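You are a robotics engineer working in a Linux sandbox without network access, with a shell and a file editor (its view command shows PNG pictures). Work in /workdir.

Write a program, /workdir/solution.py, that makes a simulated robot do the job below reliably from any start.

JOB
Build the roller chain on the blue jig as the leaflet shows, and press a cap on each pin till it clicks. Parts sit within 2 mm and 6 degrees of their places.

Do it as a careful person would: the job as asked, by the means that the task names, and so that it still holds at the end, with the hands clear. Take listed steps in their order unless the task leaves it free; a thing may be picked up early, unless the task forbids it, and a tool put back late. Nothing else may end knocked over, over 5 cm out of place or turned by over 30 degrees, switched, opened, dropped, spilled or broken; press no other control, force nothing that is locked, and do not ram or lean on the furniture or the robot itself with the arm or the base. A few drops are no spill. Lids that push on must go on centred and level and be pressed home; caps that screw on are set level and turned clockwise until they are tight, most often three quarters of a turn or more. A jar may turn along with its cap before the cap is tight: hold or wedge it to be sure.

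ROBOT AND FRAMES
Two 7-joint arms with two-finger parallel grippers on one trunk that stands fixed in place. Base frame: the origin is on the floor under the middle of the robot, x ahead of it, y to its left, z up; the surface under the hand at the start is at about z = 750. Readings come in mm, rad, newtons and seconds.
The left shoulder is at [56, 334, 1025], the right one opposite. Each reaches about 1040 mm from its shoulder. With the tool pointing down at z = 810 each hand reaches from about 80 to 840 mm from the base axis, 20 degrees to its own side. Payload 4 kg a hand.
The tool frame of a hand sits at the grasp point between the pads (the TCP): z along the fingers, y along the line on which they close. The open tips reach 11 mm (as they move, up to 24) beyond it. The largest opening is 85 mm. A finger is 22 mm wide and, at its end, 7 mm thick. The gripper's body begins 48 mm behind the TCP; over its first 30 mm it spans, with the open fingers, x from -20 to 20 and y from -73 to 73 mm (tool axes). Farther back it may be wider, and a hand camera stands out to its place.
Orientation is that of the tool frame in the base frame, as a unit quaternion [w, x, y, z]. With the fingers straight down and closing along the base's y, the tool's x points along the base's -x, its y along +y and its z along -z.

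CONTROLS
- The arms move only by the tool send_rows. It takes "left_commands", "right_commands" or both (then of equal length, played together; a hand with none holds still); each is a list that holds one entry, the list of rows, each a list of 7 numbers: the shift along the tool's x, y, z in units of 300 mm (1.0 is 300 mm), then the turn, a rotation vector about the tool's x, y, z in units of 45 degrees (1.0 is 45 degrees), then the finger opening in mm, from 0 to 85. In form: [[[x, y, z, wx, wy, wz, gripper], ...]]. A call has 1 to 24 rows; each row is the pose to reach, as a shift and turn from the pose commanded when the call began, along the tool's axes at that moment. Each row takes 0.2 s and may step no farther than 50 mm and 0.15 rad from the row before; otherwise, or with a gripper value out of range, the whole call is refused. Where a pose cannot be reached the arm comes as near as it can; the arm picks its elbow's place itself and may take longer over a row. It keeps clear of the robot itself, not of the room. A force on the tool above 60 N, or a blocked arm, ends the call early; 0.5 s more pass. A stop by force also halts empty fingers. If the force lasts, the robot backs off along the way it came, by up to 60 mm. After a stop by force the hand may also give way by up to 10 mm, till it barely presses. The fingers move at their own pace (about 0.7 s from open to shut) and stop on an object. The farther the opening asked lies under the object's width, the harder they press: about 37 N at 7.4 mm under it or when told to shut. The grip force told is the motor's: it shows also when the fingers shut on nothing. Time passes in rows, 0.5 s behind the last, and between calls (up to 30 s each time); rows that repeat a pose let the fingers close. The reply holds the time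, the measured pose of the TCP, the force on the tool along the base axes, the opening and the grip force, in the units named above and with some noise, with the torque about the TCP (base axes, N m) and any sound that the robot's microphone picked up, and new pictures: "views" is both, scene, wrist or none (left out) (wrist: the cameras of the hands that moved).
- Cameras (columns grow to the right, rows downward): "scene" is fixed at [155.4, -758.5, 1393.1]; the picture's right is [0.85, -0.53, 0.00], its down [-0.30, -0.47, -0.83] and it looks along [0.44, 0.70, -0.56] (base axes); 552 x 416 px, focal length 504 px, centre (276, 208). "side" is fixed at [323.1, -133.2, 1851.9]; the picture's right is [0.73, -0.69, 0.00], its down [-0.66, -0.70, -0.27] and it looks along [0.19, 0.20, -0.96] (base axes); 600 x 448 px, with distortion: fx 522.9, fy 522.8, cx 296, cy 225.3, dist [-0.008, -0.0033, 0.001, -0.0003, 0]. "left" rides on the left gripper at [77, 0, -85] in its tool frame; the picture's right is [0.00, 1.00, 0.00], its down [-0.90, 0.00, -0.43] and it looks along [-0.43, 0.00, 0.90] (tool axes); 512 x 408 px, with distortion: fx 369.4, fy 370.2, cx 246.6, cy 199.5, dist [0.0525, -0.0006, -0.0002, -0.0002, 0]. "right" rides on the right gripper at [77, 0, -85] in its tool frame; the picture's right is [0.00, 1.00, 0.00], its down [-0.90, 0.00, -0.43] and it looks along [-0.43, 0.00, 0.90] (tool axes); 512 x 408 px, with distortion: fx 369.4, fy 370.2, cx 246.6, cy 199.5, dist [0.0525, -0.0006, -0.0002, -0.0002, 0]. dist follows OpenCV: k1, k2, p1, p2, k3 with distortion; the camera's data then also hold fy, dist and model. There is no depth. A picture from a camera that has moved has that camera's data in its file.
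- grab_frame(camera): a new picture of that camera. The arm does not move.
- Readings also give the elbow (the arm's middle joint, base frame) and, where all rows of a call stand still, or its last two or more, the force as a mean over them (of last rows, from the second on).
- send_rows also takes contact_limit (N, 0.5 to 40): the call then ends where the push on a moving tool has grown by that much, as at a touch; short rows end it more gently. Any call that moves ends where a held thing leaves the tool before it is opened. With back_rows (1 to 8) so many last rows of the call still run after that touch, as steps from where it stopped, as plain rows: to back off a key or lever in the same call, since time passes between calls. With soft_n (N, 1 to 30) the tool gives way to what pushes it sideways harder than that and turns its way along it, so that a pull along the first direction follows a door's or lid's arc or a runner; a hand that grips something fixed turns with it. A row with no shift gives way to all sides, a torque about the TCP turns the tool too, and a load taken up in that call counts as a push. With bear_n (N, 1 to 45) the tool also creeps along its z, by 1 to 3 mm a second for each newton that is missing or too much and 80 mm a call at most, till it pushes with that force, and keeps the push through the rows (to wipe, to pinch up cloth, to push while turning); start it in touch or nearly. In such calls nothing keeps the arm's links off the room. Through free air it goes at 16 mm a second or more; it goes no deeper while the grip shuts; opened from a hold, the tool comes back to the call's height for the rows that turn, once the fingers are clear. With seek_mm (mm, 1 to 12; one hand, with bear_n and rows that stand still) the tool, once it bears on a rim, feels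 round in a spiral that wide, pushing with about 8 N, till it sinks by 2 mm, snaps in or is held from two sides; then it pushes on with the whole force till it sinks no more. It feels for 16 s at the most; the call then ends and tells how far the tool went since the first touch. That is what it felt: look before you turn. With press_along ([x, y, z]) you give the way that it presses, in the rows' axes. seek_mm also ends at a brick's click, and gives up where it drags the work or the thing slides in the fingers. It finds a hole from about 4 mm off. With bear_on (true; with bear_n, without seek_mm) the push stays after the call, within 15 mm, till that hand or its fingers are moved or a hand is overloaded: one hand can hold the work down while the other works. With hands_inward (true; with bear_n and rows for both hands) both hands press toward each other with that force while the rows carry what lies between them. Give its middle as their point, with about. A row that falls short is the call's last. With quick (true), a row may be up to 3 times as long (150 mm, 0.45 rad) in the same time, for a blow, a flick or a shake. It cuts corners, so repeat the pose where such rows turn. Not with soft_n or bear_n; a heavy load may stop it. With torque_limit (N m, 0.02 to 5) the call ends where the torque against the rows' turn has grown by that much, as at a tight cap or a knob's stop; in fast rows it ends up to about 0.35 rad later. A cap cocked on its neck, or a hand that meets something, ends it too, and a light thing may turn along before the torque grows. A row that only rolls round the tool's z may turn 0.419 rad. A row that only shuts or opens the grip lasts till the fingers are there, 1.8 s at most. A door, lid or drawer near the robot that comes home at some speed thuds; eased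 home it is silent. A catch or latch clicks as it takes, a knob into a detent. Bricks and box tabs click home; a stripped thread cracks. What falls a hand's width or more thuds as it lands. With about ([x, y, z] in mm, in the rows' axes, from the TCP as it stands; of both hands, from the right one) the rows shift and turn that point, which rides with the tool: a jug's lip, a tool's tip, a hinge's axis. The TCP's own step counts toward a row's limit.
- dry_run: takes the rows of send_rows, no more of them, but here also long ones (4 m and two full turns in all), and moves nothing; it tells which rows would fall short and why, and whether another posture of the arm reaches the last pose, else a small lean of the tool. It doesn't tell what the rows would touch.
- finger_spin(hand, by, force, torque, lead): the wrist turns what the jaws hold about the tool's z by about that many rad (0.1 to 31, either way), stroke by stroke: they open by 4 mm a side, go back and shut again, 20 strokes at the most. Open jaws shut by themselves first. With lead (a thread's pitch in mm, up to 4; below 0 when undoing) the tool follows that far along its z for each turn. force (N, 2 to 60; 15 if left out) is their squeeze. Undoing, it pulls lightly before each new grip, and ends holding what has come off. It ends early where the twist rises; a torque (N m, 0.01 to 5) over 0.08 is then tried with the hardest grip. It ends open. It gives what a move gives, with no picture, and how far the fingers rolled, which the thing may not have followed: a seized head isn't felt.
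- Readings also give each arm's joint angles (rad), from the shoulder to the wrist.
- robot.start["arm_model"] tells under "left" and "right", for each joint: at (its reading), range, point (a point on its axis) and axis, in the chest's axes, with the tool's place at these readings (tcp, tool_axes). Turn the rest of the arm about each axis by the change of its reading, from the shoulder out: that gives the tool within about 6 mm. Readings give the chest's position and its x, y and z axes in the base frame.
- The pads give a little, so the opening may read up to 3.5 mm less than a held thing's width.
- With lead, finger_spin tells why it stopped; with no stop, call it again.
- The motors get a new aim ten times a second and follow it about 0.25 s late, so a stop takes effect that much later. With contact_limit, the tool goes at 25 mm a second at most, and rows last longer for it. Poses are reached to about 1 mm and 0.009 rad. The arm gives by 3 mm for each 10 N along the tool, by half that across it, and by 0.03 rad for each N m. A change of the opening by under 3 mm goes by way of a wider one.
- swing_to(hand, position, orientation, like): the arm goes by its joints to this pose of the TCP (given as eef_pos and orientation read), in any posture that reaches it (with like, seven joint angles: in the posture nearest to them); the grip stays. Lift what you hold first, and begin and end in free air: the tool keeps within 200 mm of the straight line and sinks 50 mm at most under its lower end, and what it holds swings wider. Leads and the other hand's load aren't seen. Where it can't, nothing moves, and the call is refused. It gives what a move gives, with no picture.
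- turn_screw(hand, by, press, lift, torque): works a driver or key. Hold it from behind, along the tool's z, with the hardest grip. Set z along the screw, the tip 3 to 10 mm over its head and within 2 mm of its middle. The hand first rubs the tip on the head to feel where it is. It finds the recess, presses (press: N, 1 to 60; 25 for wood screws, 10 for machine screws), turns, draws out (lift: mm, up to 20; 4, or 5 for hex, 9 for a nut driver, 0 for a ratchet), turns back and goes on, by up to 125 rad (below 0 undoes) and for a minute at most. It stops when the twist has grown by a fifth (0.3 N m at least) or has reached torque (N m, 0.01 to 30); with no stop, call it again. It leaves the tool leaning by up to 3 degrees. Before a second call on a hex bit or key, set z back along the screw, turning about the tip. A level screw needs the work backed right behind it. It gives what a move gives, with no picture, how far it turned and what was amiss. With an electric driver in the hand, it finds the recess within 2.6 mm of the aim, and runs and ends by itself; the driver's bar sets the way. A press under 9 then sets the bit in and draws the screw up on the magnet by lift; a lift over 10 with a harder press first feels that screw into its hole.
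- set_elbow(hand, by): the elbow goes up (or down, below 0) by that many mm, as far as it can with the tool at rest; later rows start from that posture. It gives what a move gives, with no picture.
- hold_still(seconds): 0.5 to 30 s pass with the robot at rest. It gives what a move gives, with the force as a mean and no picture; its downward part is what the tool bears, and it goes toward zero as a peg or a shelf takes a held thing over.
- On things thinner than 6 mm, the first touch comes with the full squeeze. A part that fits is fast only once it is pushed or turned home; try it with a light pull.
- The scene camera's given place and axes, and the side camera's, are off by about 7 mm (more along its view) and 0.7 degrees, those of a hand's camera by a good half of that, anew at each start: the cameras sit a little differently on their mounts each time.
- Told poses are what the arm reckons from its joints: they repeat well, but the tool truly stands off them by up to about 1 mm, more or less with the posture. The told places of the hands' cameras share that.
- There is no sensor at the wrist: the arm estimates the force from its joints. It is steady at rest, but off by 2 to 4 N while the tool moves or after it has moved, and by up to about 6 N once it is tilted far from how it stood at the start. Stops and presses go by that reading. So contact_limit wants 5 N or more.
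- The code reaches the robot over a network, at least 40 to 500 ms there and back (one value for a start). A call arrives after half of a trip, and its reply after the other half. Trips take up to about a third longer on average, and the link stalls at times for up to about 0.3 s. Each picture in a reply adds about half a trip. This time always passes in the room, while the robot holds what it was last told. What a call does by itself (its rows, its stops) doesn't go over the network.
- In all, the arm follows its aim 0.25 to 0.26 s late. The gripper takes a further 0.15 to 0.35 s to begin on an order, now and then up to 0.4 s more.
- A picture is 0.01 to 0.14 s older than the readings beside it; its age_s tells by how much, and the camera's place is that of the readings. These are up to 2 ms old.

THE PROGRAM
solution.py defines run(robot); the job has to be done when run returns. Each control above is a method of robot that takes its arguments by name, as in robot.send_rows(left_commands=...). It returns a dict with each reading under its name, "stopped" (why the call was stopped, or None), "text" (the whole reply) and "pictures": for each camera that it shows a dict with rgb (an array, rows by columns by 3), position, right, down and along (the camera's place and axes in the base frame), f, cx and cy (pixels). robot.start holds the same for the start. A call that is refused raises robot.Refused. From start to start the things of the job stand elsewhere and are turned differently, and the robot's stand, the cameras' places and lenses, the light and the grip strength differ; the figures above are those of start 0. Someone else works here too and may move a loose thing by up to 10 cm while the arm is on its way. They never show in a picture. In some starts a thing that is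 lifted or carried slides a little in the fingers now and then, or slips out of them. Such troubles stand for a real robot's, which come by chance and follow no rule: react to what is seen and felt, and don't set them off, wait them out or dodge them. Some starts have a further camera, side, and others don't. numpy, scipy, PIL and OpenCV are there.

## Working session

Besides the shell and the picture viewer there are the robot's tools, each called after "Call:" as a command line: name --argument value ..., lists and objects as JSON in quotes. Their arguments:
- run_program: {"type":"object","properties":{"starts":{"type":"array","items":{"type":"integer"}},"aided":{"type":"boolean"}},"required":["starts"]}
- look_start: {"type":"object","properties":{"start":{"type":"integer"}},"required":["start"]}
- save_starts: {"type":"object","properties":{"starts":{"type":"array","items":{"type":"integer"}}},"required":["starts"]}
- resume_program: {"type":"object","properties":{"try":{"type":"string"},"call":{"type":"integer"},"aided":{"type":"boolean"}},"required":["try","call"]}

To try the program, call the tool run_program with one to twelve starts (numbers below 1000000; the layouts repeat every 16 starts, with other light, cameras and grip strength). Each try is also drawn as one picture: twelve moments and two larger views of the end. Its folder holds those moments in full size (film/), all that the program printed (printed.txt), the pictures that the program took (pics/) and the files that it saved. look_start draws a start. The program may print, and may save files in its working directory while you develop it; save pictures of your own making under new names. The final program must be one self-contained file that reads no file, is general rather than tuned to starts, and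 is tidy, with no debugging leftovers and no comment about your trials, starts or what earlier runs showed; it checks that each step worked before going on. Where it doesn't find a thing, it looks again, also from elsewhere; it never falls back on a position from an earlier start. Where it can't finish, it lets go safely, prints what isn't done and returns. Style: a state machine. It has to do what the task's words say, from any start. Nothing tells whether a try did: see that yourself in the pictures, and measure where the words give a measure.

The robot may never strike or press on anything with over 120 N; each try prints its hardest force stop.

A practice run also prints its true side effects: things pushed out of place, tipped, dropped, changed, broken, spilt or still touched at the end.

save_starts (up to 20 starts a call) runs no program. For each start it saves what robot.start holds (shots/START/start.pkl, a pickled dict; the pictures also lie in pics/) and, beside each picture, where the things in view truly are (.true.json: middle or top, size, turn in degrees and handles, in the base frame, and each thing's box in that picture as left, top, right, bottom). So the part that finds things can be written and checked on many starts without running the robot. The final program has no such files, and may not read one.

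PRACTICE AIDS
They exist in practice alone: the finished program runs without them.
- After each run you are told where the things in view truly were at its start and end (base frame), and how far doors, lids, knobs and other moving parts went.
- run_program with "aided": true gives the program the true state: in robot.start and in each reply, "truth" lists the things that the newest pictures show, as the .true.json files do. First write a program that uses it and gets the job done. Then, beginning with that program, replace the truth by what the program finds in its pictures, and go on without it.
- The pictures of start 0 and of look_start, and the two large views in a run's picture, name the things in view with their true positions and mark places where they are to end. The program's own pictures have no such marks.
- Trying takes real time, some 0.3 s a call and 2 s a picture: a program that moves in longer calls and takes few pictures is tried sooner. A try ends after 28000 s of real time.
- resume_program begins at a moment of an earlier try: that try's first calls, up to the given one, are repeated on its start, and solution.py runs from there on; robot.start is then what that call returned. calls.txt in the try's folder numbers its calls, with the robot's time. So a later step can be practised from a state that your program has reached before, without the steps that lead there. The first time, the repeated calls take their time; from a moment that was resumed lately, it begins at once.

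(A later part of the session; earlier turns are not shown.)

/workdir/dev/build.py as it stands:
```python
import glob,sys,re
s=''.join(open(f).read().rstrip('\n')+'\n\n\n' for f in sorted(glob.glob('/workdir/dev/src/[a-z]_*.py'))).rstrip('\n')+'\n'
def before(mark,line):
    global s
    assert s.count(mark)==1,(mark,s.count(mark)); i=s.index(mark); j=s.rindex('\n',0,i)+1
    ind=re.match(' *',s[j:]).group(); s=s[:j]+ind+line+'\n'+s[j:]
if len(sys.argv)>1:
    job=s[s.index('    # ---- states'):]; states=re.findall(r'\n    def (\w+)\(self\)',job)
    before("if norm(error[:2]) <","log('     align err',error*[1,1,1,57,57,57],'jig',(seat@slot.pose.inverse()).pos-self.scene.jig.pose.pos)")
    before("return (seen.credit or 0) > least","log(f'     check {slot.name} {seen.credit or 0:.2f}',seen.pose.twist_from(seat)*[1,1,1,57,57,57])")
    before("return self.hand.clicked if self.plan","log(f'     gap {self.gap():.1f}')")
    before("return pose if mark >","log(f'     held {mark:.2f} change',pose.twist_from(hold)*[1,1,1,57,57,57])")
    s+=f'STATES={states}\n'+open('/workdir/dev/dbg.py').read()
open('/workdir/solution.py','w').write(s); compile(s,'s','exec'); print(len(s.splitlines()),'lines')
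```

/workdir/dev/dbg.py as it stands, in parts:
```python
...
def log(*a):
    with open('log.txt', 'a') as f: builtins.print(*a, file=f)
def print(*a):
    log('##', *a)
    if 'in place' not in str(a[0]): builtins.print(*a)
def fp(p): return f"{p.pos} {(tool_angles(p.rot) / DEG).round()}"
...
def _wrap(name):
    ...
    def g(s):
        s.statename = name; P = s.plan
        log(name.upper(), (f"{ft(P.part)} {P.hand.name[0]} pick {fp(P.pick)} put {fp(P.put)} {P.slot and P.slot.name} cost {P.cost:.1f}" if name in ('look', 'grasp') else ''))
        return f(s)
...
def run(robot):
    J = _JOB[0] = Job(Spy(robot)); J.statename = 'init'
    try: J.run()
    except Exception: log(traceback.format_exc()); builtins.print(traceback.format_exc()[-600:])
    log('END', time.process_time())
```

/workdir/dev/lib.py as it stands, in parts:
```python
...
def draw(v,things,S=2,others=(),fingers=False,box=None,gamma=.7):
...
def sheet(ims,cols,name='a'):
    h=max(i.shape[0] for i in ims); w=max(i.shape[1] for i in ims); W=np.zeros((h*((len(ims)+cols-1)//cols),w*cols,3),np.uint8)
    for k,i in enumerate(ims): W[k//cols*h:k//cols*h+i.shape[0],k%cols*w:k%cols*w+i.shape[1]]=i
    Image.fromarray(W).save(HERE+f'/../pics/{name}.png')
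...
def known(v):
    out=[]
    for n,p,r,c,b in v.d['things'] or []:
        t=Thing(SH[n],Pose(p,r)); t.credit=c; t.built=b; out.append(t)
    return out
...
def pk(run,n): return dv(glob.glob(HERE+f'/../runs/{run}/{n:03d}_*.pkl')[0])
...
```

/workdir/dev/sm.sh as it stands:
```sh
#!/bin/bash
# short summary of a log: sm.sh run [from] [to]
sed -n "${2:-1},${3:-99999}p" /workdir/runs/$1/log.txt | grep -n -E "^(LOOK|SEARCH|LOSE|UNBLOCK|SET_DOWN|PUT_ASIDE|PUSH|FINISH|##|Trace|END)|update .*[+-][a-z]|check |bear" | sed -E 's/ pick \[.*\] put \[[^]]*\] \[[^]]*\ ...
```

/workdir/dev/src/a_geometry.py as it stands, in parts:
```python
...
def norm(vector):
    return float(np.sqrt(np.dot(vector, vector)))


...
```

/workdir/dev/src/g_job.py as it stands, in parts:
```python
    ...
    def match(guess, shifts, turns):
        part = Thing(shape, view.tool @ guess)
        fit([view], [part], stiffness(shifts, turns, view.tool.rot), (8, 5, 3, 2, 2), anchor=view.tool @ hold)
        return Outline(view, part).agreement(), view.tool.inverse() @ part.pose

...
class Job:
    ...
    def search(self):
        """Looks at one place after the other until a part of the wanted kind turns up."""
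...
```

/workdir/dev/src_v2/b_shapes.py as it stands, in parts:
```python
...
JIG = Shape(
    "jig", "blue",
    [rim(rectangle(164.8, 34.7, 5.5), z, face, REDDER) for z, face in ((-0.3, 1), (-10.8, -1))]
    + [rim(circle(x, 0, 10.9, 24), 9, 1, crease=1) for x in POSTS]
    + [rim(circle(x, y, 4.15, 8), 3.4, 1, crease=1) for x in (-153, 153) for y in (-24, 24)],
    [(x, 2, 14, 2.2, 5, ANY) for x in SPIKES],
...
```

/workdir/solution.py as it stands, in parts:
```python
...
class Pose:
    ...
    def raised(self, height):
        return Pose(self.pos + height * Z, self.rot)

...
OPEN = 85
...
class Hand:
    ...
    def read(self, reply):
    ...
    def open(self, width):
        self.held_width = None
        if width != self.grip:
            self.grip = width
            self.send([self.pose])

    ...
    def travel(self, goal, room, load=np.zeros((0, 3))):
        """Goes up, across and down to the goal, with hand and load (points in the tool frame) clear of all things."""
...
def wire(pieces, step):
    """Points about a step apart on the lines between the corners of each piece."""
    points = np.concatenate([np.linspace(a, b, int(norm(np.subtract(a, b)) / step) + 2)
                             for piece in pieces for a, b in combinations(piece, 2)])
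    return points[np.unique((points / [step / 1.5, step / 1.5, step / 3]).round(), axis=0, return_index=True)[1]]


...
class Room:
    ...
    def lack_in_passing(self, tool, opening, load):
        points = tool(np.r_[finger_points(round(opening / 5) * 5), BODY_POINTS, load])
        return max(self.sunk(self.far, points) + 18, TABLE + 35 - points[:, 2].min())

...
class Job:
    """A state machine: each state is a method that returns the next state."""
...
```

View /workdir/pics/a.png

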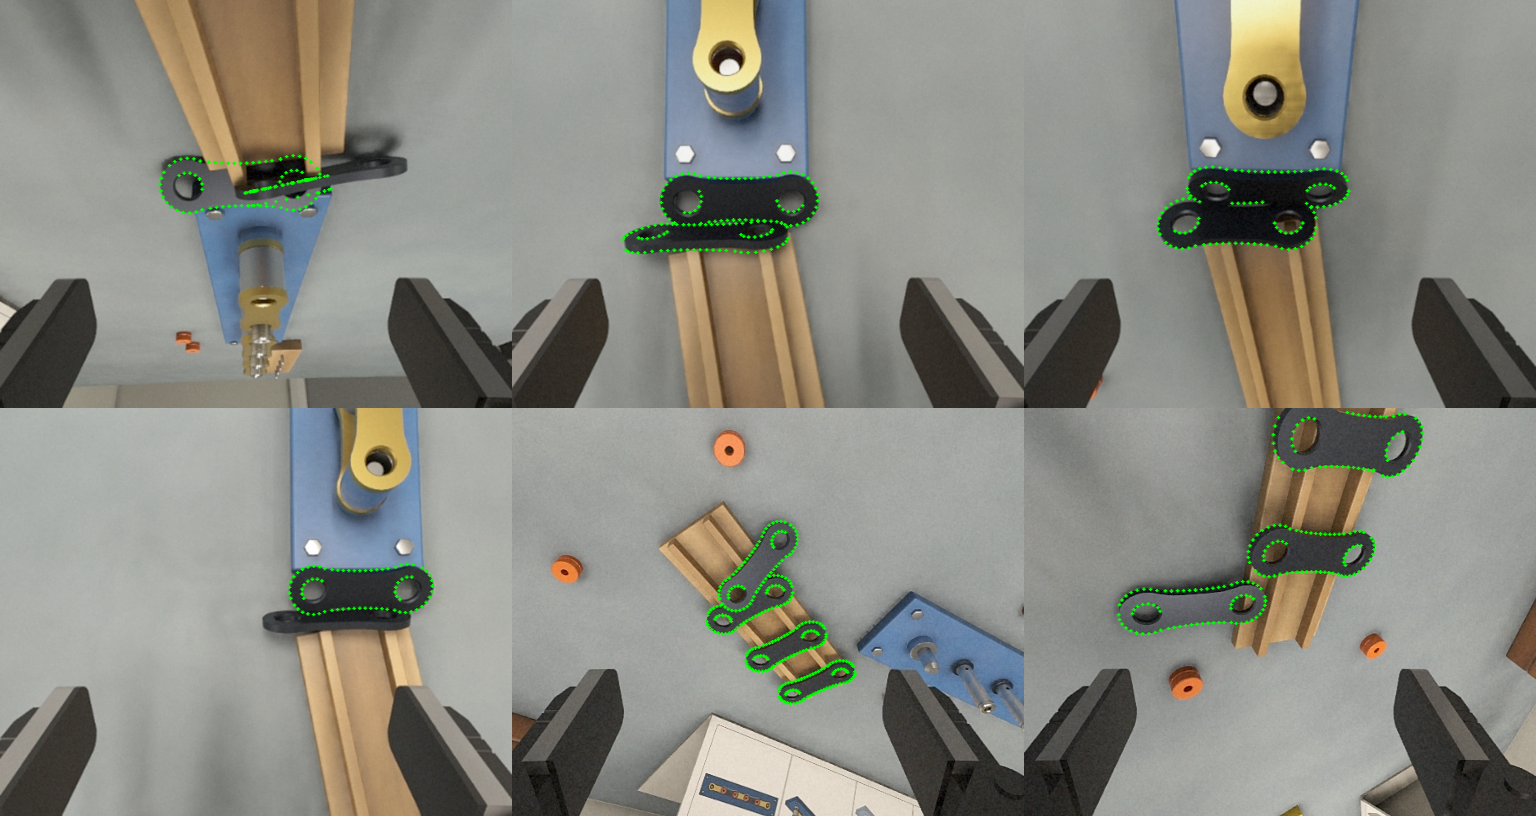

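```bash
cd /workdir/dev; export OMP_NUM_THREADS=1 OPENBLAS_NUM_THREADS=1; cat > drops.py <<'E'


# ==== development only: practice drops
_carry = Job.carry
_RNG, _DROPS = [None], [0]
def _dropping(s):
    hand, P = s.hand, s.plan
    rng = _RNG[0] = _RNG[0] or np.random.default_rng(int(hand.robot.start['pictures']['left']['rgb'].sum()))
    if _DROPS[0] < MAXDROPS and rng.random() < CHANCE[P.part.shape.name]:
        _DROPS[0] += 1; s.statename = 'carry'
        load, room = s.hold(wire(P.part.shape.solids.pieces, 10)), s.room()
        route = hand.route(P.put); cruise = max(p.pos[2] + room.lack_in_passing(p, hand.opening, load) for p in route)
        k = int(40 * rng.random() ** 1.3); mid = route[k]
        hand.travel(mid.raised(cruise - mid.pos[2]), room, load)
        log('PRACTICE DROP', P.part.shape.name, k, (hand.pose @ s.hold).pos)
        hand.open(min(P.width + 16, OPEN)); hand.open(0)
        raise Dropped
    return _carry(s)
Job.carry = _dropping
E
python3 - <<'E'
s=open('build.py').read()
s=s.replace("open('/workdir/solution.py'","if len(sys.argv)>2: s+=f'\\nMAXDROPS,CHANCE={sys.argv[2]}\\n'+open('/workdir/dev/drops.py').read()\nopen('/workdir/solution.py'"); open('build.py','w').write(s)
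s=open('dbg.py').read()
s=s.replace("in ('look', 'grasp')","in ('look', 'grasp', 'drag')").replace("cost {P.cost:.1f}","cost {P.cost:.1f}{'' if P.opening else ' DRAG'}")
s=s.replace("log('END', time.process_time())","import resource; log('END', time.process_time(), resource.getrusage(resource.RUSAGE_SELF).ru_maxrss // 1024, 'MB')")
s=s.replace("if 'in place' not in str(a[0])","if 'in place' not in str(a[0]) and 'slipped' not in str(a[0])")
open('dbg.py','w').write(s)
s=open('sm.sh').read().replace('LOSE|','LOSE|TRACE|DRAG|PRACTICE|'); open('sm.sh','w').write(s)
E
python3 build.py dev "12,dict(plate=.65,pin=.15,link=.25,cap=.15)"; rm -rf ../runs/015_start{8,9,11,13,14,16,19,21}
```

```text
1720 lines
```

Call:
run_program --starts '[8,9,11,13,14,16]' --aided true

```text
start 8: the program ran to its end; ended at 2534 s after 757 calls; force stops 0; side effects: none; picture: runs/016_start8/film.png
truly, at the start (base frame, mm): chain pin middle [671.0, 39.0, 786.0], turned -180.0 degrees; outer plate middle [621.0, -241.0, 770.0], turned -2.0 degrees; chain pin middle [781.0, 360.0, 774.0], turned 153.0 degrees; outer plate middle [620.0, -295.0, 770.0], turned -2.0 degrees; chain pin middle [644.0, 260.0, 774.0], turned -45.0 degrees; outer plate middle [618.0, -349.0, 770.0], turned -2.0 degrees; chain pin middle [532.0, 355.0, 774.0], turned 21.0 degrees; outer plate middle [617.0, -403.0, 770.0], turned -2.0 degrees; roller link middle [733.0, 148.0, 765.0], turned 0.0 degrees; roller link middle [506.0, -50.0, 765.0], turned -14.0 degrees; roller link middle [782.0, -137.0, 765.0], turned -102.0 degrees; retaining cap middle [453.0, -176.0, 755.0], turned -111.0 degrees; retaining cap middle [766.0, -240.0, 755.0], turned -142.0 degrees; retaining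 cap middle [463.0, -293.0, 755.0], turned 0.0 degrees; retaining cap middle [673.0, -507.0, 755.0], turned -121.0 degrees; plate rest middle [619.0, -322.0, 759.0], turned -92.0 degrees
truly, at the end (base frame, mm): chain pin middle [640.0, 35.0, 786.0], turned -180.0 degrees; outer plate middle [640.0, -89.0, 768.0], turned 90.0 degrees; chain pin middle [640.0, -115.0, 786.0], turned 123.0 degrees; outer plate middle [640.0, 10.0, 768.0], turned 90.0 degrees; chain pin middle [640.0, -15.0, 786.0], turned -60.0 degrees; outer plate middle [587.0, -198.0, 757.0], turned 127.0 degrees; outer plate middle [640.0, -90.0, 803.0], turned 90.0 degrees; roller link middle [640.0, 61.0, 786.0], turned -90.0 degrees; roller link middle [640.0, -140.0, 786.0], turned 90.0 degrees; roller link middle [640.0, -40.0, 786.0], turned -90.0 degrees; retaining cap middle [453.0, -176.0, 755.0], turned -111.0 degrees; retaining cap middle [766.0, -240.0, 755.0], turned -142.0 degrees; retaining cap middle [463.0, -293.0, 755.0], turned 0.0 degrees; retaining cap middle [673.0, -507.0, 755.0], turned -121.0 degrees; vee block middle [400.0, -700.0, 771.0], turned 0.0 degrees; plate rest middle [610.0, -323.0, 759.0], turned -86.0 degrees
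Not done: upper plate 2, cap 1, cap 2, cap 3, cap 4

start 9: the program ran to its end; ended at 2254 s after 1065 calls; force stops 0; side effects: none; picture: runs/016_start9/film.png
truly, at the start (base frame, mm): chain pin middle [748.0, 76.0, 774.0], turned 86.0 degrees; outer plate middle [567.0, -370.0, 770.0], turned -5.0 degrees; chain pin middle [452.0, 129.0, 774.0], turned 170.0 degrees; outer plate middle [562.0, -423.0, 770.0], turned -5.0 degrees; chain pin middle [534.0, 44.0, 774.0], turned 157.0 degrees; outer plate middle [558.0, -477.0, 770.0], turned -5.0 degrees; chain pin middle [712.0, -78.0, 774.0], turned 16.0 degrees; outer plate middle [554.0, -531.0, 770.0], turned -5.0 degrees; roller link middle [471.0, -180.0, 765.0], turned -17.0 degrees; roller link middle [679.0, 34.0, 765.0], turned -56.0 degrees; roller link middle [769.0, 180.0, 765.0], turned 116.0 degrees; retaining cap middle [382.0, -38.0, 755.0], turned -127.0 degrees; retaining cap middle [380.0, -407.0, 755.0], turned 119.0 degrees; retaining cap middle [656.0, -375.0, 755.0], turned -60.0 degrees; retaining cap middle [630.0, -463.0, 755.0], turned 126.0 degrees; pin stand middle [550.0, 160.0, 763.0], turned -90.0 degrees
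truly, at the end (base frame, mm): chain pin middle [590.0, -115.0, 786.0], turned 86.0 degrees; outer plate middle [590.0, -90.0, 768.0], turned 90.0 degrees; chain pin middle [590.0, -215.0, 786.0], turned 172.0 degrees; outer plate middle [575.0, -342.0, 752.0], turned 0.0 degrees; chain pin middle [590.0, -65.0, 786.0], turned 155.0 degrees; outer plate middle [590.0, -90.0, 803.0], turned 90.0 degrees; chain pin middle [590.0, -165.0, 786.0], turned 16.0 degrees; outer plate middle [590.0, -190.0, 769.0], turned 90.0 degrees; roller link middle [590.0, -39.0, 786.0], turned 90.0 degrees; roller link middle [591.0, -140.0, 786.0], turned -90.0 degrees; roller link middle [590.0, -239.0, 786.0], turned 90.0 degrees; retaining cap middle [382.0, -38.0, 755.0], turned -127.0 degrees; retaining cap middle [380.0, -407.0, 755.0], turned 119.0 degrees; retaining cap middle [656.0, -375.0, 755.0], turned -60.0 degrees; retaining cap middle [630.0, -463.0, 755.0], turned 126.0 degrees; plate rest middle [559.0, -456.0, 759.0], turned -94.0 degrees
Not done: upper plate 1, cap 1, cap 2, cap 3, cap 4

start 11: the program ran to its end; ended at 1645 s after 896 calls; force stops 0; side effects: none; picture: runs/016_start11/film.png
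truly, at the start (base frame, mm): chain pin middle [685.0, 348.0, 774.0], turned -108.0 degrees; outer plate middle [650.0, -316.0, 770.0], turned 15.0 degrees; chain pin middle [631.0, -22.0, 786.0], turned 87.0 degrees; outer plate middle [664.0, -369.0, 770.0], turned 15.0 degrees; chain pin middle [542.0, 163.0, 774.0], turned 99.0 degrees; outer plate middle [678.0, -421.0, 770.0], turned 15.0 degrees; chain pin middle [801.0, -50.0, 774.0], turned 6.0 degrees; outer plate middle [692.0, -473.0, 770.0], turned 15.0 degrees; roller link middle [761.0, 159.0, 765.0], turned -45.0 degrees; roller link middle [537.0, -23.0, 765.0], turned -69.0 degrees; roller link middle [687.0, 157.0, 765.0], turned 94.0 degrees; retaining cap middle [755.0, -76.0, 755.0], turned -39.0 degrees; retaining cap middle [584.0, -297.0, 755.0], turned -82.0 degrees; retaining cap middle [720.0, -258.0, 755.0], turned -51.0 degrees; retaining cap middle [486.0, -347.0, 755.0], turned -129.0 degrees; pin stand middle [600.0, 210.0, 763.0], turned -90.0 degrees
truly, at the end (base frame, mm): chain pin middle [640.0, -165.0, 786.0], turned -153.0 degrees; outer plate middle [640.0, -140.0, 768.0], turned 90.0 degrees; chain pin middle [640.0, -115.0, 786.0], turned 87.0 degrees; outer plate middle [640.0, -40.0, 768.0], turned 90.0 degrees; chain pin middle [640.0, -15.0, 786.0], turned 99.0 degrees; outer plate middle [640.0, -140.0, 803.0], turned 90.0 degrees; chain pin middle [640.0, -65.0, 786.0], turned 6.0 degrees; outer plate middle [640.0, -40.0, 803.0], turned 90.0 degrees; roller link middle [640.0, 11.0, 786.0], turned -90.0 degrees; roller link middle [640.0, -90.0, 786.0], turned -90.0 degrees; roller link middle [640.0, -190.0, 786.0], turned 90.0 degrees; retaining cap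 middle [640.0, -165.0, 811.0], turned -39.0 degrees; retaining cap middle [640.0, -15.0, 811.0], turned -58.0 degrees; retaining cap middle [640.0, -65.0, 811.0], turned 4.0 degrees; retaining cap middle [640.0, -115.0, 811.0], turned -128.0 degrees; vee block middle [400.0, -750.0, 771.0], turned 0.0 degrees
The chain is built and all four caps have clicked.

start 13: the program ran to its end; ended at 1198 s after 613 calls; force stops 0; side effects: none; picture: runs/016_start13/film.png
truly, at the start (base frame, mm): chain pin middle [623.0, 394.0, 774.0], turned 70.0 degrees; outer plate middle [537.0, -280.0, 770.0], turned 10.0 degrees; chain pin middle [479.0, 222.0, 774.0], turned 120.0 degrees; outer plate middle [547.0, -333.0, 770.0], turned 10.0 degrees; chain pin middle [608.0, -59.0, 786.0], turned -91.0 degrees; outer plate middle [556.0, -386.0, 770.0], turned 10.0 degrees; chain pin middle [545.0, 377.0, 774.0], turned 154.0 degrees; outer plate middle [565.0, -439.0, 770.0], turned 10.0 degrees; roller link middle [622.0, 241.0, 765.0], turned 59.0 degrees; roller link middle [701.0, 308.0, 765.0], turned -68.0 degrees; roller link middle [684.0, -184.0, 765.0], turned 45.0 degrees; retaining cap middle [765.0, -148.0, 755.0], turned -30.0 degrees; retaining cap middle [405.0, -337.0, 755.0], turned -131.0 degrees; retaining cap middle [778.0, -267.0, 755.0], turned -112.0 degrees; retaining cap middle [647.0, -257.0, 755.0], turned 125.0 degrees; pin stand middle [550.0, 260.0, 763.0], turned -90.0 degrees
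truly, at the end (base frame, mm): chain pin middle [590.0, -115.0, 786.0], turned 41.0 degrees; outer plate middle [590.0, -90.0, 803.0], turned 90.0 degrees; chain pin middle [590.0, 35.0, 786.0], turned 120.0 degrees; outer plate middle [590.0, 10.0, 768.0], turned 90.0 degrees; chain pin middle [590.0, -15.0, 786.0], turned -90.0 degrees; outer plate middle [590.0, 10.0, 803.0], turned 90.0 degrees; chain pin middle [590.0, -65.0, 786.0], turned 157.0 degrees; outer plate middle [590.0, -90.0, 768.0], turned 90.0 degrees; roller link middle [590.0, -140.0, 786.0], turned 90.0 degrees; roller link middle [590.0, 60.0, 786.0], turned -90.0 degrees; roller link middle [590.0, -40.0, 786.0], turned 90.0 degrees; retaining cap middle [590.0, -115.0, 811.0], turned -30.0 degrees; retaining cap middle [590.0, 35.0, 811.0], turned -131.0 degrees; retaining cap middle [590.0, -15.0, 811.0], turned -112.0 degrees; retaining cap middle [590.0, -65.0, 811.0], turned 89.0 degrees; plate rest middle [551.0, -359.0, 759.0], turned -80.0 degrees
The chain is built and all four caps have clicked.

start 14: the program ran to its end; ended at 530 s after 333 calls; force stops 0; side effects: none; picture: runs/016_start14/film.png
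truly, at the start (base frame, mm): chain pin middle [451.0, 74.0, 774.0], turned -102.0 degrees; outer plate middle [395.0, -116.0, 770.0], turned -5.0 degrees; chain pin middle [402.0, 369.0, 774.0], turned 101.0 degrees; outer plate middle [390.0, -170.0, 770.0], turned -5.0 degrees; chain pin middle [718.0, 169.0, 774.0], turned 108.0 degrees; outer plate middle [385.0, -223.0, 770.0], turned -5.0 degrees; chain pin middle [490.0, -60.0, 774.0], turned 33.0 degrees; outer plate middle [380.0, -277.0, 770.0], turned -5.0 degrees; roller link middle [649.0, 425.0, 765.0], turned 10.0 degrees; roller link middle [711.0, 258.0, 765.0], turned 98.0 degrees; roller link middle [643.0, 206.0, 765.0], turned -107.0 degrees; retaining cap middle [396.0, 173.0, 755.0], turned 84.0 degrees; retaining cap middle [434.0, -49.0, 755.0], turned 45.0 degrees; retaining cap middle [618.0, 59.0, 755.0], turned 156.0 degrees; retaining cap middle [643.0, -276.0, 755.0], turned 47.0 degrees; pin stand middle [500.0, 310.0, 763.0], turned -90.0 degrees
truly, at the end (base frame, mm): chain pin middle [540.0, 35.0, 786.0], turned -102.0 degrees; outer plate middle [540.0, 60.0, 768.0], turned 90.0 degrees; chain pin middle [540.0, 85.0, 786.0], turned 100.0 degrees; outer plate middle [540.0, -40.0, 768.0], turned -90.0 degrees; chain pin middle [540.0, -15.0, 786.0], turned 108.0 degrees; outer plate middle [540.0, 60.0, 803.0], turned 90.0 degrees; chain pin middle [540.0, -65.0, 786.0], turned 33.0 degrees; outer plate middle [540.0, -40.0, 803.0], turned 90.0 degrees; roller link middle [540.0, -90.0, 786.0], turned -90.0 degrees; roller link middle [540.0, 110.0, 786.0], turned 90.0 degrees; roller link middle [540.0, 10.0, 786.0], turned 90.0 degrees; retaining cap middle [540.0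, 85.0, 811.0], turned 81.0 degrees; retaining cap middle [540.0, -65.0, 811.0], turned 48.0 degrees; retaining cap middle [540.0, 35.0, 811.0], turned 156.0 degrees; retaining cap middle [540.0, -15.0, 811.0], turned 46.0 degrees; pin stand middle [500.0, 310.0, 763.0], turned -90.0 degrees
The chain is built and all four caps have clicked.

start 16: the program ran to its end; ended at 862 s after 510 calls; force stops 0; side effects: none; picture: runs/016_start16/film.png
truly, at the start (base frame, mm): chain pin middle [544.0, 379.0, 774.0], turned -107.0 degrees; outer plate middle [637.0, -195.0, 770.0], turned 10.0 degrees; chain pin middle [797.0, 142.0, 774.0], turned 79.0 degrees; outer plate middle [647.0, -248.0, 770.0], turned 10.0 degrees; chain pin middle [717.0, 266.0, 774.0], turned 118.0 degrees; outer plate middle [657.0, -301.0, 770.0], turned 10.0 degrees; chain pin middle [774.0, 9.0, 774.0], turned -17.0 degrees; outer plate middle [666.0, -354.0, 770.0], turned 10.0 degrees; roller link middle [425.0, 152.0, 765.0], turned 74.0 degrees; roller link middle [749.0, 76.0, 765.0], turned -99.0 degrees; roller link middle [736.0, -174.0, 765.0], turned 78.0 degrees; retaining cap middle [720.0, 218.0, 755.0], turned 159.0 degrees; retaining cap middle [724.0, 162.0, 755.0], turned -104.0 degrees; retaining cap middle [593.0, -445.0, 755.0], turned 119.0 degrees; retaining cap middle [529.0, -300.0, 755.0], turned -139.0 degrees; pin stand middle [600.0, 310.0, 763.0], turned -90.0 degrees
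truly, at the end (base frame, mm): outer plate middle [640.0, -40.0, 769.0], turned 90.0 degrees; chain pin middle [640.0, 85.0, 786.0], turned 83.0 degrees; outer plate middle [640.0, 60.0, 768.0], turned 90.0 degrees; chain pin middle [640.0, 35.0, 786.0], turned 118.0 degrees; outer plate middle [657.0, -301.0, 770.0], turned 10.0 degrees; chain pin middle [640.0, -15.0, 786.0], turned -18.0 degrees; outer plate middle [666.0, -354.0, 770.0], turned 10.0 degrees; roller link middle [640.0, -89.0, 786.0], turned 90.0 degrees; roller link middle [750.0, 76.0, 765.0], turned -99.0 degrees; roller link middle [640.0, 110.0, 786.0], turned -90.0 degrees; retaining cap middle [720.0, 218.0, 755.0], turned 159.0 degrees; retaining cap middle [724.0, 162.0, 755.0], turned -104.0 degrees; retaining cap middle [593.0, -445.0, 755.0], turned 119.0 degrees; retaining cap middle [529.0, -300.0, 755.0], turned -139.0 degrees; vee block middle [400.0, -650.0, 771.0], turned 0.0 degrees; setting pin middle [490.0, -680.0, 756.0], turned 0.0 degrees
No link was found that the hands can take.
Not done: roller link 2, upper plate 1, upper plate 2, cap 1, cap 2, cap 3, cap 4
```

```bash
cd /workdir; cat > dev/ev.py <<'E'
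"""compact event log with the truth after each update: ev.py RUN [from to]"""
import sys,re,glob,pickle,numpy as np
run=sys.argv[1]; L=open(f'/workdir/runs/{run}/log.txt').read().split('\n'); a,b=(map(int,sys.argv[2:4]) if len(sys.argv)>2 else (0,1e9))
NM={'pin':'chain pin','plate':'outer plate','link':'roller link','cap':'retaining cap'}; pic=0; shape=None; pos=None; line=''; last=None
def flush():
    global line
    if line and not re.fullmatch(r'\d+ LOOK \S+ \S+ c\S+( \d+u)?( G[\d.]+)? ok',line): print(line[:int(sys.argv[4]) if len(sys.argv)>4 else 330])
    line=''
def sq(s): return re.sub(r'\[ *(.*?) *\]',lambda m:'['+','.join(x.rstrip('.') for x in m.group(1).split())+']',s)
st=''
for i,l in enumerate(L):
    m=re.match(r'  (\d+) pic',l)
    if m: pic=int(m.group(1))
    if re.match('[A-Z_]+ ',l): st=l.split()[0]
    if not a<=pic<=b: continue
    if l.startswith('LOOK'):
        flush(); m=re.match(r'LOOK (\w+)\[(.*?)\](\S+) (\w) pick .* cost (.*)',l); shape=m.group(1); pos=np.array(m.group(2).split(),float); line=f"{pic} LOOK {shape}{sq('['+m.group(2)+']')}{m.group(3)} {m.group(4)} c{m.group(5)}"
    elif l.startswith('PRACTICE'): line+=' DROP'+l.split()[3]; pos=np.array(re.search(r'\[(.*)\]',l).group(1).split(),float)
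    elif l.startswith('DRAG'):
        p=[np.array(x.split(),float) for x in re.findall(r'(?:pick|put) \[(.*?)\]',l)]; line+=f' DRAG{sq(str((p[1]-p[0])[:2].round()))}'
    elif st=='GRASP' and ' op' in l and L[i+1].startswith('CARRY'): line+=' G'+re.search(r'op([\d.]+)',l).group(1)
    elif st=='GRASP' and L[i+1].startswith(('LOOK','CHOOSE')): line+=' MISSGRIP'
    elif l.startswith(('SET_DOWN','PUT_ASIDE','PUSH','UNBLOCK','SEARCH','FINISH','Traceback')) or l.startswith('LOSE') and 'DROP' not in line: line+=' '+l.split()[0]
    elif 'seek' in l: line+=' seek'
    elif l.startswith('## ') and 'in place' in l: line+=' ok'
    elif l.startswith('END'): line+=' '+l
    elif l.startswith('     update') and pos is not None:
        ch=sq(re.sub(r'     update \S+','',l)).strip(); t=float(l.split()[1][:-1]); line+=f' {pic}u'+(f'({t:.0f}s)' if t>15 else '')
        if ch:
            d=pickle.load(open(glob.glob(f'/workdir/runs/{run}/{pic:03d}_*.pkl')[0],'rb')); T=[t for t in d['truth'] or [] if t['name']==NM[shape]]
            m=re.search(r'\+'+shape+r'\[(.*?)\]',ch); q=np.array(m.group(1).split(','),float) if m else pos
            t=min(T,key=lambda t:np.linalg.norm(t['centre']-q)) if T else None; tt=t and f"T{sq(str(np.array(t['centre'])))}y{t['yaw']:.0f}t{t['tilt']}"
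            line+=' '+ch+(f' {tt}' if tt!=last else ''); last=tt
flush()
E
python3 dev/ev.py 016_start8 | head -50; grep END runs/016_*/log.txt
```

```text
111 LOOK plate[622,-240,770]t0c0.62 r c0.4 116u -plate[617,-403,770]t0c0.37 +plate[619,-400,775]t3c0.61 T[617,-403,770]y-2t0 G20.0 ok
185 LOOK link[782,-137,765]t0c0.67 r c9.5 190u DROP26 201u +link[752,-62,765]t0c0.71 T[751,-63,765]y-37t180
201 LOOK link[752,-62,765]t0c0.71 l c6.6 206u DROP10 217u +link[716,-47,765]t0c0.78 T[716,-47,765]y-53t180
217 LOOK link[716,-47,765]t0c0.78 l c4.4 221u DROP3 232u +link[704,-48,765]t0c0.74 T[703,-47,765]y-80t180
232 LOOK link[704,-48,765]t0c0.74 r c5.5 235u DROP11 246u +link[784,-87,765]t0c0.71 T[783,-88,765]y-148t180
264 LOOK plate[617,-403,771]t0c0.67 r c0.4 268u DROP25 279u +plate[623,-222,770]t0c0.70 T[622,-223,770]y-24t0
298 LOOK plate[618,-348,770]t0c0.61 r c1.5 302u DROP14 313u +plate[622,-212,770]t0c0.58 T[622,-213,768]y119t169
313 LOOK plate[622,-212,770]t0c0.58 r c2.4 318u DRAG[-48,28] 327u +plate[592,-162,782]t61c0.71 T[596,-196,761]y125t161
327 LOOK plate[592,-162,782]t61c0.71 r c15.0 DRAG 331u(23s) -plate[591,-160,752]t0c0.13 +plate[654,-142,803]t0c0.50 T[640,-90,803]y90t0
331 LOOK plate[654,-142,803]t0c0.50 r c7.8 335u(24s) -plate[654,-142,803]t0c0.41 +plate[652,-107,791]t86c0.58
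335 LOOK plate[652,-107,791]t86c0.58 r c20.5 DRAG 339u(27s) -plate[654,-103,796]t90c0.38 +plate[677,-60,775]t86c0.57 T[640,-89,768]y90t0
339 LOOK plate[677,-60,775]t86c0.57 r c16.9 DRAG 343u(29s) -plate[678,-56,779]t71c0.50 +plate[604,-187,769]t8c0.60 T[596,-196,761]y125t161
343 LOOK plate[604,-187,769]t8c0.60 r c4.6 347u -plate[604,-189,770]t0c0.17 +plate[597,-195,760]t18c0.53
347 LOOK plate[597,-195,760]t18c0.53 r c17.5 DRAG 351u(28s) -plate[597,-197,759]t0c0.46 +plate[658,-146,803]t0c0.46 T[640,-90,803]y90t0
351 LOOK plate[658,-146,803]t0c0.46 r c11.0 355u(21s) -plate[659,-146,803]t0c0.33 +plate[597,-194,764]t21c0.72 T[596,-196,761]y125t161
355 LOOK plate[597,-194,764]t21c0.72 r c3.6 359u -plate[596,-196,762]t20c0.67 362u +plate[592,-162,783]t61c0.68
362 LOOK plate[592,-162,783]t61c0.68 r c15.0 DRAG 366u(21s) -plate[592,-162,752]t0c0.13 +plate[597,-194,760]t31c0.55
366 LOOK plate[597,-194,760]t31c0.55 r c17.5 DRAG 370u(18s) -plate[597,-197,759]t0c0.40 +plate[659,-146,803]t0c0.46 T[640,-90,803]y90t0
370 LOOK plate[659,-146,803]t0c0.46 r c7.7 374u(22s) -plate[659,-146,803]t0c0.37 +plate[652,-62,796]t84c0.60
374 LOOK plate[652,-62,796]t84c0.60 r c21.2 DRAG 378u(22s) -plate[651,-62,790]t89c0.40 +plate[598,-190,764]t0c0.54 T[596,-196,761]y125t161
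378 LOOK plate[598,-190,764]t0c0.54 r c17.5 DRAG 382u(16s) DRAG[-53,-14] 391u +plate[583,-195,767]t8c0.58 T[587,-198,757]y127t172
391 LOOK plate[583,-195,767]t8c0.58 r c4.6 396u -plate[582,-194,770]t0c0.21 399u +plate[582,-194,768]t11c0.61
399 LOOK plate[582,-194,768]t11c0.61 l c6.3 404u -plate[586,-197,759]t17c0.60 +plate[622,-113,819]t84c0.56 T[640,-90,803]y90t0
404 LOOK plate[622,-113,819]t84c0.56 r c17.2 DRAG 409u(16s) -plate[624,-112,819]t105c0.42 +plate[678,-84,774]t84c0.74 T[640,-89,768]y90t0
409 LOOK plate[678,-84,774]t84c0.74 r c16.2 DRAG 413u(28s) DRAG[15,-26] 420u +plate[587,-194,760]t8c0.50 T[587,-198,757]y127t172
420 LOOK plate[587,-194,760]t8c0.50 r c17.0 DRAG 424u -plate[588,-197,759]t0c0.47 +plate[617,-113,825]t55c0.48 T[640,-90,803]y90t0
424 LOOK plate[617,-113,825]t55c0.48 r c15.5 DRAG 428u(20s) -plate[620,-114,828]t54c0.13 +plate[677,-43,776]t85c0.81 T[640,-89,768]y90t0
428 LOOK plate[677,-43,776]t85c0.81 r c17.3 DRAG 430u DRAG[21,-21] 437u +plate[586,-187,770]t0c0.60 T[587,-198,757]y127t172
437 LOOK plate[586,-187,770]t0c0.60 r c2.0 442u -plate[586,-190,770]t0c0.17 445u +plate[584,-194,764]t0c0.60
445 LOOK plate[584,-194,764]t0c0.60 r c2.2 450u -plate[587,-198,758]t9c0.69 453u +plate[590,-180,783]t59c0.60
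453 LOOK plate[590,-180,783]t59c0.60 r c15.0 DRAG 457u(21s) -plate[589,-180,781]t64c0.21 +plate[653,-141,803]t0c0.55 T[640,-90,803]y90t0
457 LOOK plate[653,-141,803]t0c0.55 r c11.3 461u(21s)
461 LOOK plate[654,-142,803]t0c0.36 r c7.7 465u(25s) -plate[654,-142,803]t0c0.39 +plate[652,-102,787]t85c0.61
465 LOOK plate[652,-102,787]t85c0.61 r c39.7 DRAG 469u(33s) -plate[649,-103,783]t90c0.26 +plate[589,-195,759]t6c0.65 T[587,-198,757]y127t172
469 LOOK plate[589,-195,759]t6c0.65 r c17.0 DRAG 473u(16s) -plate[588,-197,758]t6c0.56 +plate[618,-112,826]t54c0.49 T[640,-90,803]y90t0
473 LOOK plate[618,-112,826]t54c0.49 r c15.7 DRAG 477u(18s) -plate[618,-110,803]t0c0.16 +plate[677,-89,773]t85c0.75 T[640,-89,768]y90t0
477 LOOK plate[677,-89,773]t85c0.75 r c18.0 DRAG 481u(25s) -plate[675,-88,764]t99c0.31 +plate[682,-116,798]t81c0.57 T[640,-90,803]y90t0
481 LOOK plate[682,-116,798]t81c0.57 r c15.9 DRAG 485u(28s) -plate[682,-117,752]t0c0.06 +plate[590,-195,761]t12c0.60 T[587,-198,757]y127t172
485 LOOK plate[590,-195,761]t12c0.60 r c17.1 DRAG 489u(16s) -plate[588,-196,759]t0c0.46 +plate[588,-194,764]t0c0.46
489 LOOK plate[588,-194,764]t0c0.46 r c3.8 493u -plate[587,-198,757]t9c0.70 496u +plate[590,-176,783]t59c0.65
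496 LOOK plate[590,-176,783]t59c0.65 r c15.0 DRAG 500u(22s) -plate[592,-175,752]t0c0.13 +plate[654,-141,803]t0c0.52 T[640,-90,803]y90t0
500 LOOK plate[654,-141,803]t0c0.52 r c11.2 504u(18s)
504 LOOK plate[654,-142,803]t0c0.37 r c15.9 509u
509 LOOK plate[654,-142,803]t0c0.37 r c15.9 513u -plate[654,-142,803]t0c0.37 +plate[617,-211,774]t63c0.53 T[587,-198,757]y127t172
513 LOOK plate[617,-211,774]t63c0.53 r c20.6 DRAG 518u -plate[616,-209,764]t0c0.19 520u +plate[594,-174,782]t64c0.66
520 LOOK plate[594,-174,782]t64c0.66 r c15.0 DRAG 524u(22s) -plate[598,-170,752]t0c0.14 +plate[653,-141,803]t0c0.47 T[640,-90,803]y90t0
524 LOOK plate[653,-141,803]t0c0.47 r c11.3 528u(20s)
528 LOOK plate[654,-142,803]t0c0.35 r c15.9 533u -plate[654,-142,803]t0c0.35 +plate[593,-203,780]t61c0.53 T[587,-198,757]y127t172
533 LOOK plate[593,-203,780]t61c0.53 r c15.1 DRAG 538u(15s) -plate[591,-202,770]t0c0.16 540u +plate[591,-180,783]t60c0.64
540 LOOK plate[591,-180,783]t60c0.64 r c15.0 DRAG 544u(22s) -plate[590,-181,782]t72c0.25 +plate[653,-142,803]t0c0.53 T[640,-90,803]y90t0
runs/016_start11/log.txt:END 270.794073422 284 MB
runs/016_start13/log.txt:END 268.168880614 277 MB
runs/016_start14/log.txt:END 57.397932714 256 MB
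runs/016_start16/log.txt:END 97.27821534 279 MB
runs/016_start8/log.txt:END 1453.708095185 278 MB
runs/016_start9/log.txt:END 525.850446441 277 MBException ignored on flushing sys.stdout:
BrokenPipeError: [Errno 32] Broken pipe
```

```bash
cd /workdir/dev; export OMP_NUM_THREADS=1 OPENBLAS_NUM_THREADS=1; cat > show.py <<'E'
from lib import *
ims=[]
for a in sys.argv[1:]:
    r,ns=a.split(':')
    for n in ns.split(','):
        v=pk(r,int(n)); K=known(v); ims.append(draw(v,[t for t in K if not t.built and t.shape is not JIG],1,K))
sheet(ims,3)
E
python3 show.py 016_start8:327,331,339,359,413,450; python3 ev.py 016_start16 | head -12; echo; python3 ev.py 016_start9 0 9999 250 | head -32
```

```text
111 LOOK plate[638,-195,770]t0c0.70 r c0.8 116u -plate[666,-355,770]t0c0.50 +plate[679,-101,776]t79c0.65 T[637,-195,770]y10t0 G20.0 ok
130 LOOK plate[647,-248,770]t0c0.58 r c2.9 134u -plate[678,-107,777]t77c0.28 +plate[666,-354,770]t0c0.74 T[666,-354,770]y10t0 DROP0 145u +plate[648,-248,770]t0c0.75 T[647,-248,770]y10t0
163 LOOK link[736,-174,765]t0c0.77 r c2.8 167u DROP36 178u +link[785,-105,763]t90c0.69 T[786,-105,762]y37t90
196 LOOK link[749,77,766]t0c0.67 r c28.2 200u MISSGRIP
200 LOOK link[749,76,765]t0c0.75 r c28.2 211u MISSGRIP
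211 LOOK link[750,75,766]t0c0.74 r c36.2 222u MISSGRIP
222 LOOK link[749,75,765]t0c0.74 r c44.2 233u MISSGRIP
233 LOOK link[750,75,765]t0c0.75 r c44.9 245u MISSGRIP
245 LOOK link[750,74,765]t0c0.73 r c52.5 256u MISSGRIP
256 LOOK link[750,74,765]t0c0.74 r c53.1 267u MISSGRIP
267 LOOK link[750,75,765]t0c0.73 r c60.6 278u MISSGRIP
278 LOOK link[785,-105,763]t90c0.69 l c29.6 289u G76.0 SET_DOWN

58 LOOK pin[534,43,774]t0c0.62 r c0.0 62u DROP5 73u +pin[540,31,774]t0c0.60 T[540,31,774]y155t0
148 LOOK plate[563,-423,770]t0c0.59 r c0.6 152u DROP16 164u +plate[573,-344,767]t27c0.74 T[576,-342,762]y7t26
164 LOOK plate[573,-344,767]t27c0.74 r c5.1 168u(16s) -plate[570,-350,756]t22c0.33 +plate[626,-219,773]t84c0.57
168 LOOK plate[559,-478,770]t0c0.68 r c0.7 172u -plate[558,-477,770]t0c0.60 +plate[576,-342,765]t26c0.71
190 LOOK link[472,-180,765]t0c0.76 r c0.4 194u DROP37 205u +link[528,-99,765]t0c0.69 T[528,-99,765]y98t180
261 LOOK plate[626,-219,773]t84c0.57 r c15.0 DRAG 266u(20s) -plate[623,-220,763]t75c0.46 -plate[579,-344,761]t0c0.46 T[590,-190,769]y90t0 268u +plate[573,-332,774]t25c0.60 T[576,-342,762]y7t25
268 LOOK plate[573,-332,774]t25c0.60 r c6.4 272u -plate[572,-335,752]t0c0.15 +plate[559,-478,770]t0c0.76 +plate[577,-342,764]t27c0.70 T[558,-477,770]y-5t0
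272 LOOK plate[559,-478,770]t0c0.76 r c0.5 276u DROP9 287u +plate[565,-390,770]t0c0.74 T[565,-390,770]y21t0
287 LOOK plate[565,-390,770]t0c0.74 r c2.1 292u MISSGRIP
292 LOOK plate[565,-389,770]t0c0.61 r c1.8 303u -plate[564,-393,770]t0c0.16 +plate[568,-402,770]t0c0.66 T[568,-402,770]y15t0
303 LOOK plate[568,-402,770]t0c0.66 r c2.5 307u DROP10 319u -plate[578,-340,761]t0c0.28 +plate[574,-316,752]t5c0.79 +plate[568,-349,777]t52c0.64 T[572,-316,754]y-2t176
319 LOOK plate[568,-349,777]t52c0.64 r c19.5 DRAG 323u -plate[564,-347,767]t48c0.28 +plate[576,-343,763]t49c0.72 T[576,-343,763]y10t49
323 LOOK plate[572,-315,752]t0c0.70 r c17.8 DRAG 327u DRAG[-30,0] 336u +plate[572,-316,752]t0c0.79 T[572,-316,752]y-2t180
336 LOOK plate[577,-344,762]t54c0.81 r c19.0 DRAG 340u DRAG[29,8] 348u +plate[579,-342,759]t25c0.66 T[577,-342,762]y2t26
348 LOOK plate[579,-342,759]t25c0.66 r c21.1 DRAG 352u
352 LOOK plate[577,-343,762]t26c0.71 r c22.5 DRAG 356u
356 LOOK plate[577,-342,762]t27c0.74 r c21.3 DRAG 360u DRAG[85,0] 369u +plate[584,-342,760]t20c0.70 T[583,-342,762]y1t21
369 LOOK plate[584,-342,760]t20c0.70 r c22.3 DRAG 373u DRAG[29,-8] 381u +plate[582,-340,752]t0c0.66 T[582,-340,752]y-4t0
381 LOOK plate[572,-316,752]t0c0.76 r c23.1 DRAG 385u DRAG[-55,0] 394u +plate[572,-316,752]t0c0.68 None
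394 LOOK plate[582,-340,752]t0c0.67 r c31.0 DRAG 399u DRAG[-26,15] 408u +plate[582,-340,752]t0c0.72
408 LOOK plate[572,-316,752]t0c0.76 r c31.7 DRAG 412u DRAG[-85,0] 421u +plate[572,-316,752]t0c0.71 T[572,-316,752]y-3t180
421 LOOK plate[572,-316,752]t0c0.71 r c32.1 DRAG 425u DRAG[-30,0] 434u +plate[563,-316,752]t0c0.70 T[563,-316,752]y-3t180
434 LOOK plate[563,-316,752]t0c0.70 r c29.2 DRAG 438u DRAG[55,0] 447u +plate[564,-317,752]t0c0.66 None
447 LOOK plate[564,-317,752]t0c0.66 r c30.4 DRAG 451u DRAG[-55,0] 460u +plate[556,-316,752]t0c0.75 T[555,-316,752]y-3t180
460 LOOK plate[556,-316,752]t0c0.75 r c27.2 DRAG 464u DRAG[-74,-42] 474u +plate[556,-316,752]t0c0.78 T[555,-316,752]y-4t180
474 LOOK plate[582,-340,752]t0c0.74 r c32.5 DRAG 478u DRAG[85,0] 487u +plate[582,-341,752]t0c0.75 None
487 LOOK plate[555,-316,752]t0c0.71 r c32.8 DRAG 491u DRAG[-85,0] 500u +plate[556,-316,752]t0c0.74
500 LOOK plate[556,-316,752]t0c0.74 r c32.6 DRAG 505u DRAG[-74,42] 515u +plate[556,-315,752]t0c0.76
515 LOOK plate[583,-340,752]t0c0.67 r c35.9 DRAG 520u DRAG[85,0] 529u +plate[581,-342,756]t5c0.71
529 LOOK plate[581,-342,756]t5c0.71 r c32.9 DRAG 534u(16s) -plate[582,-341,752]t0c0.54 +plate[583,-340,754]t2c0.67
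534 LOOK plate[583,-340,754]t2c0.67 r c35.5 DRAG 538u DRAG[-26,15] 547u +plate[582,-341,752]t0c0.78
547 LOOK plate[555,-316,752]t0c0.74 r c35.9 DRAG 552u DRAG[-8,-29] 561u +plate[555,-317,752]t0c0.82Exception ignored on flushing sys.stdout:
BrokenPipeError: [Errno 32] Broken pipe
```

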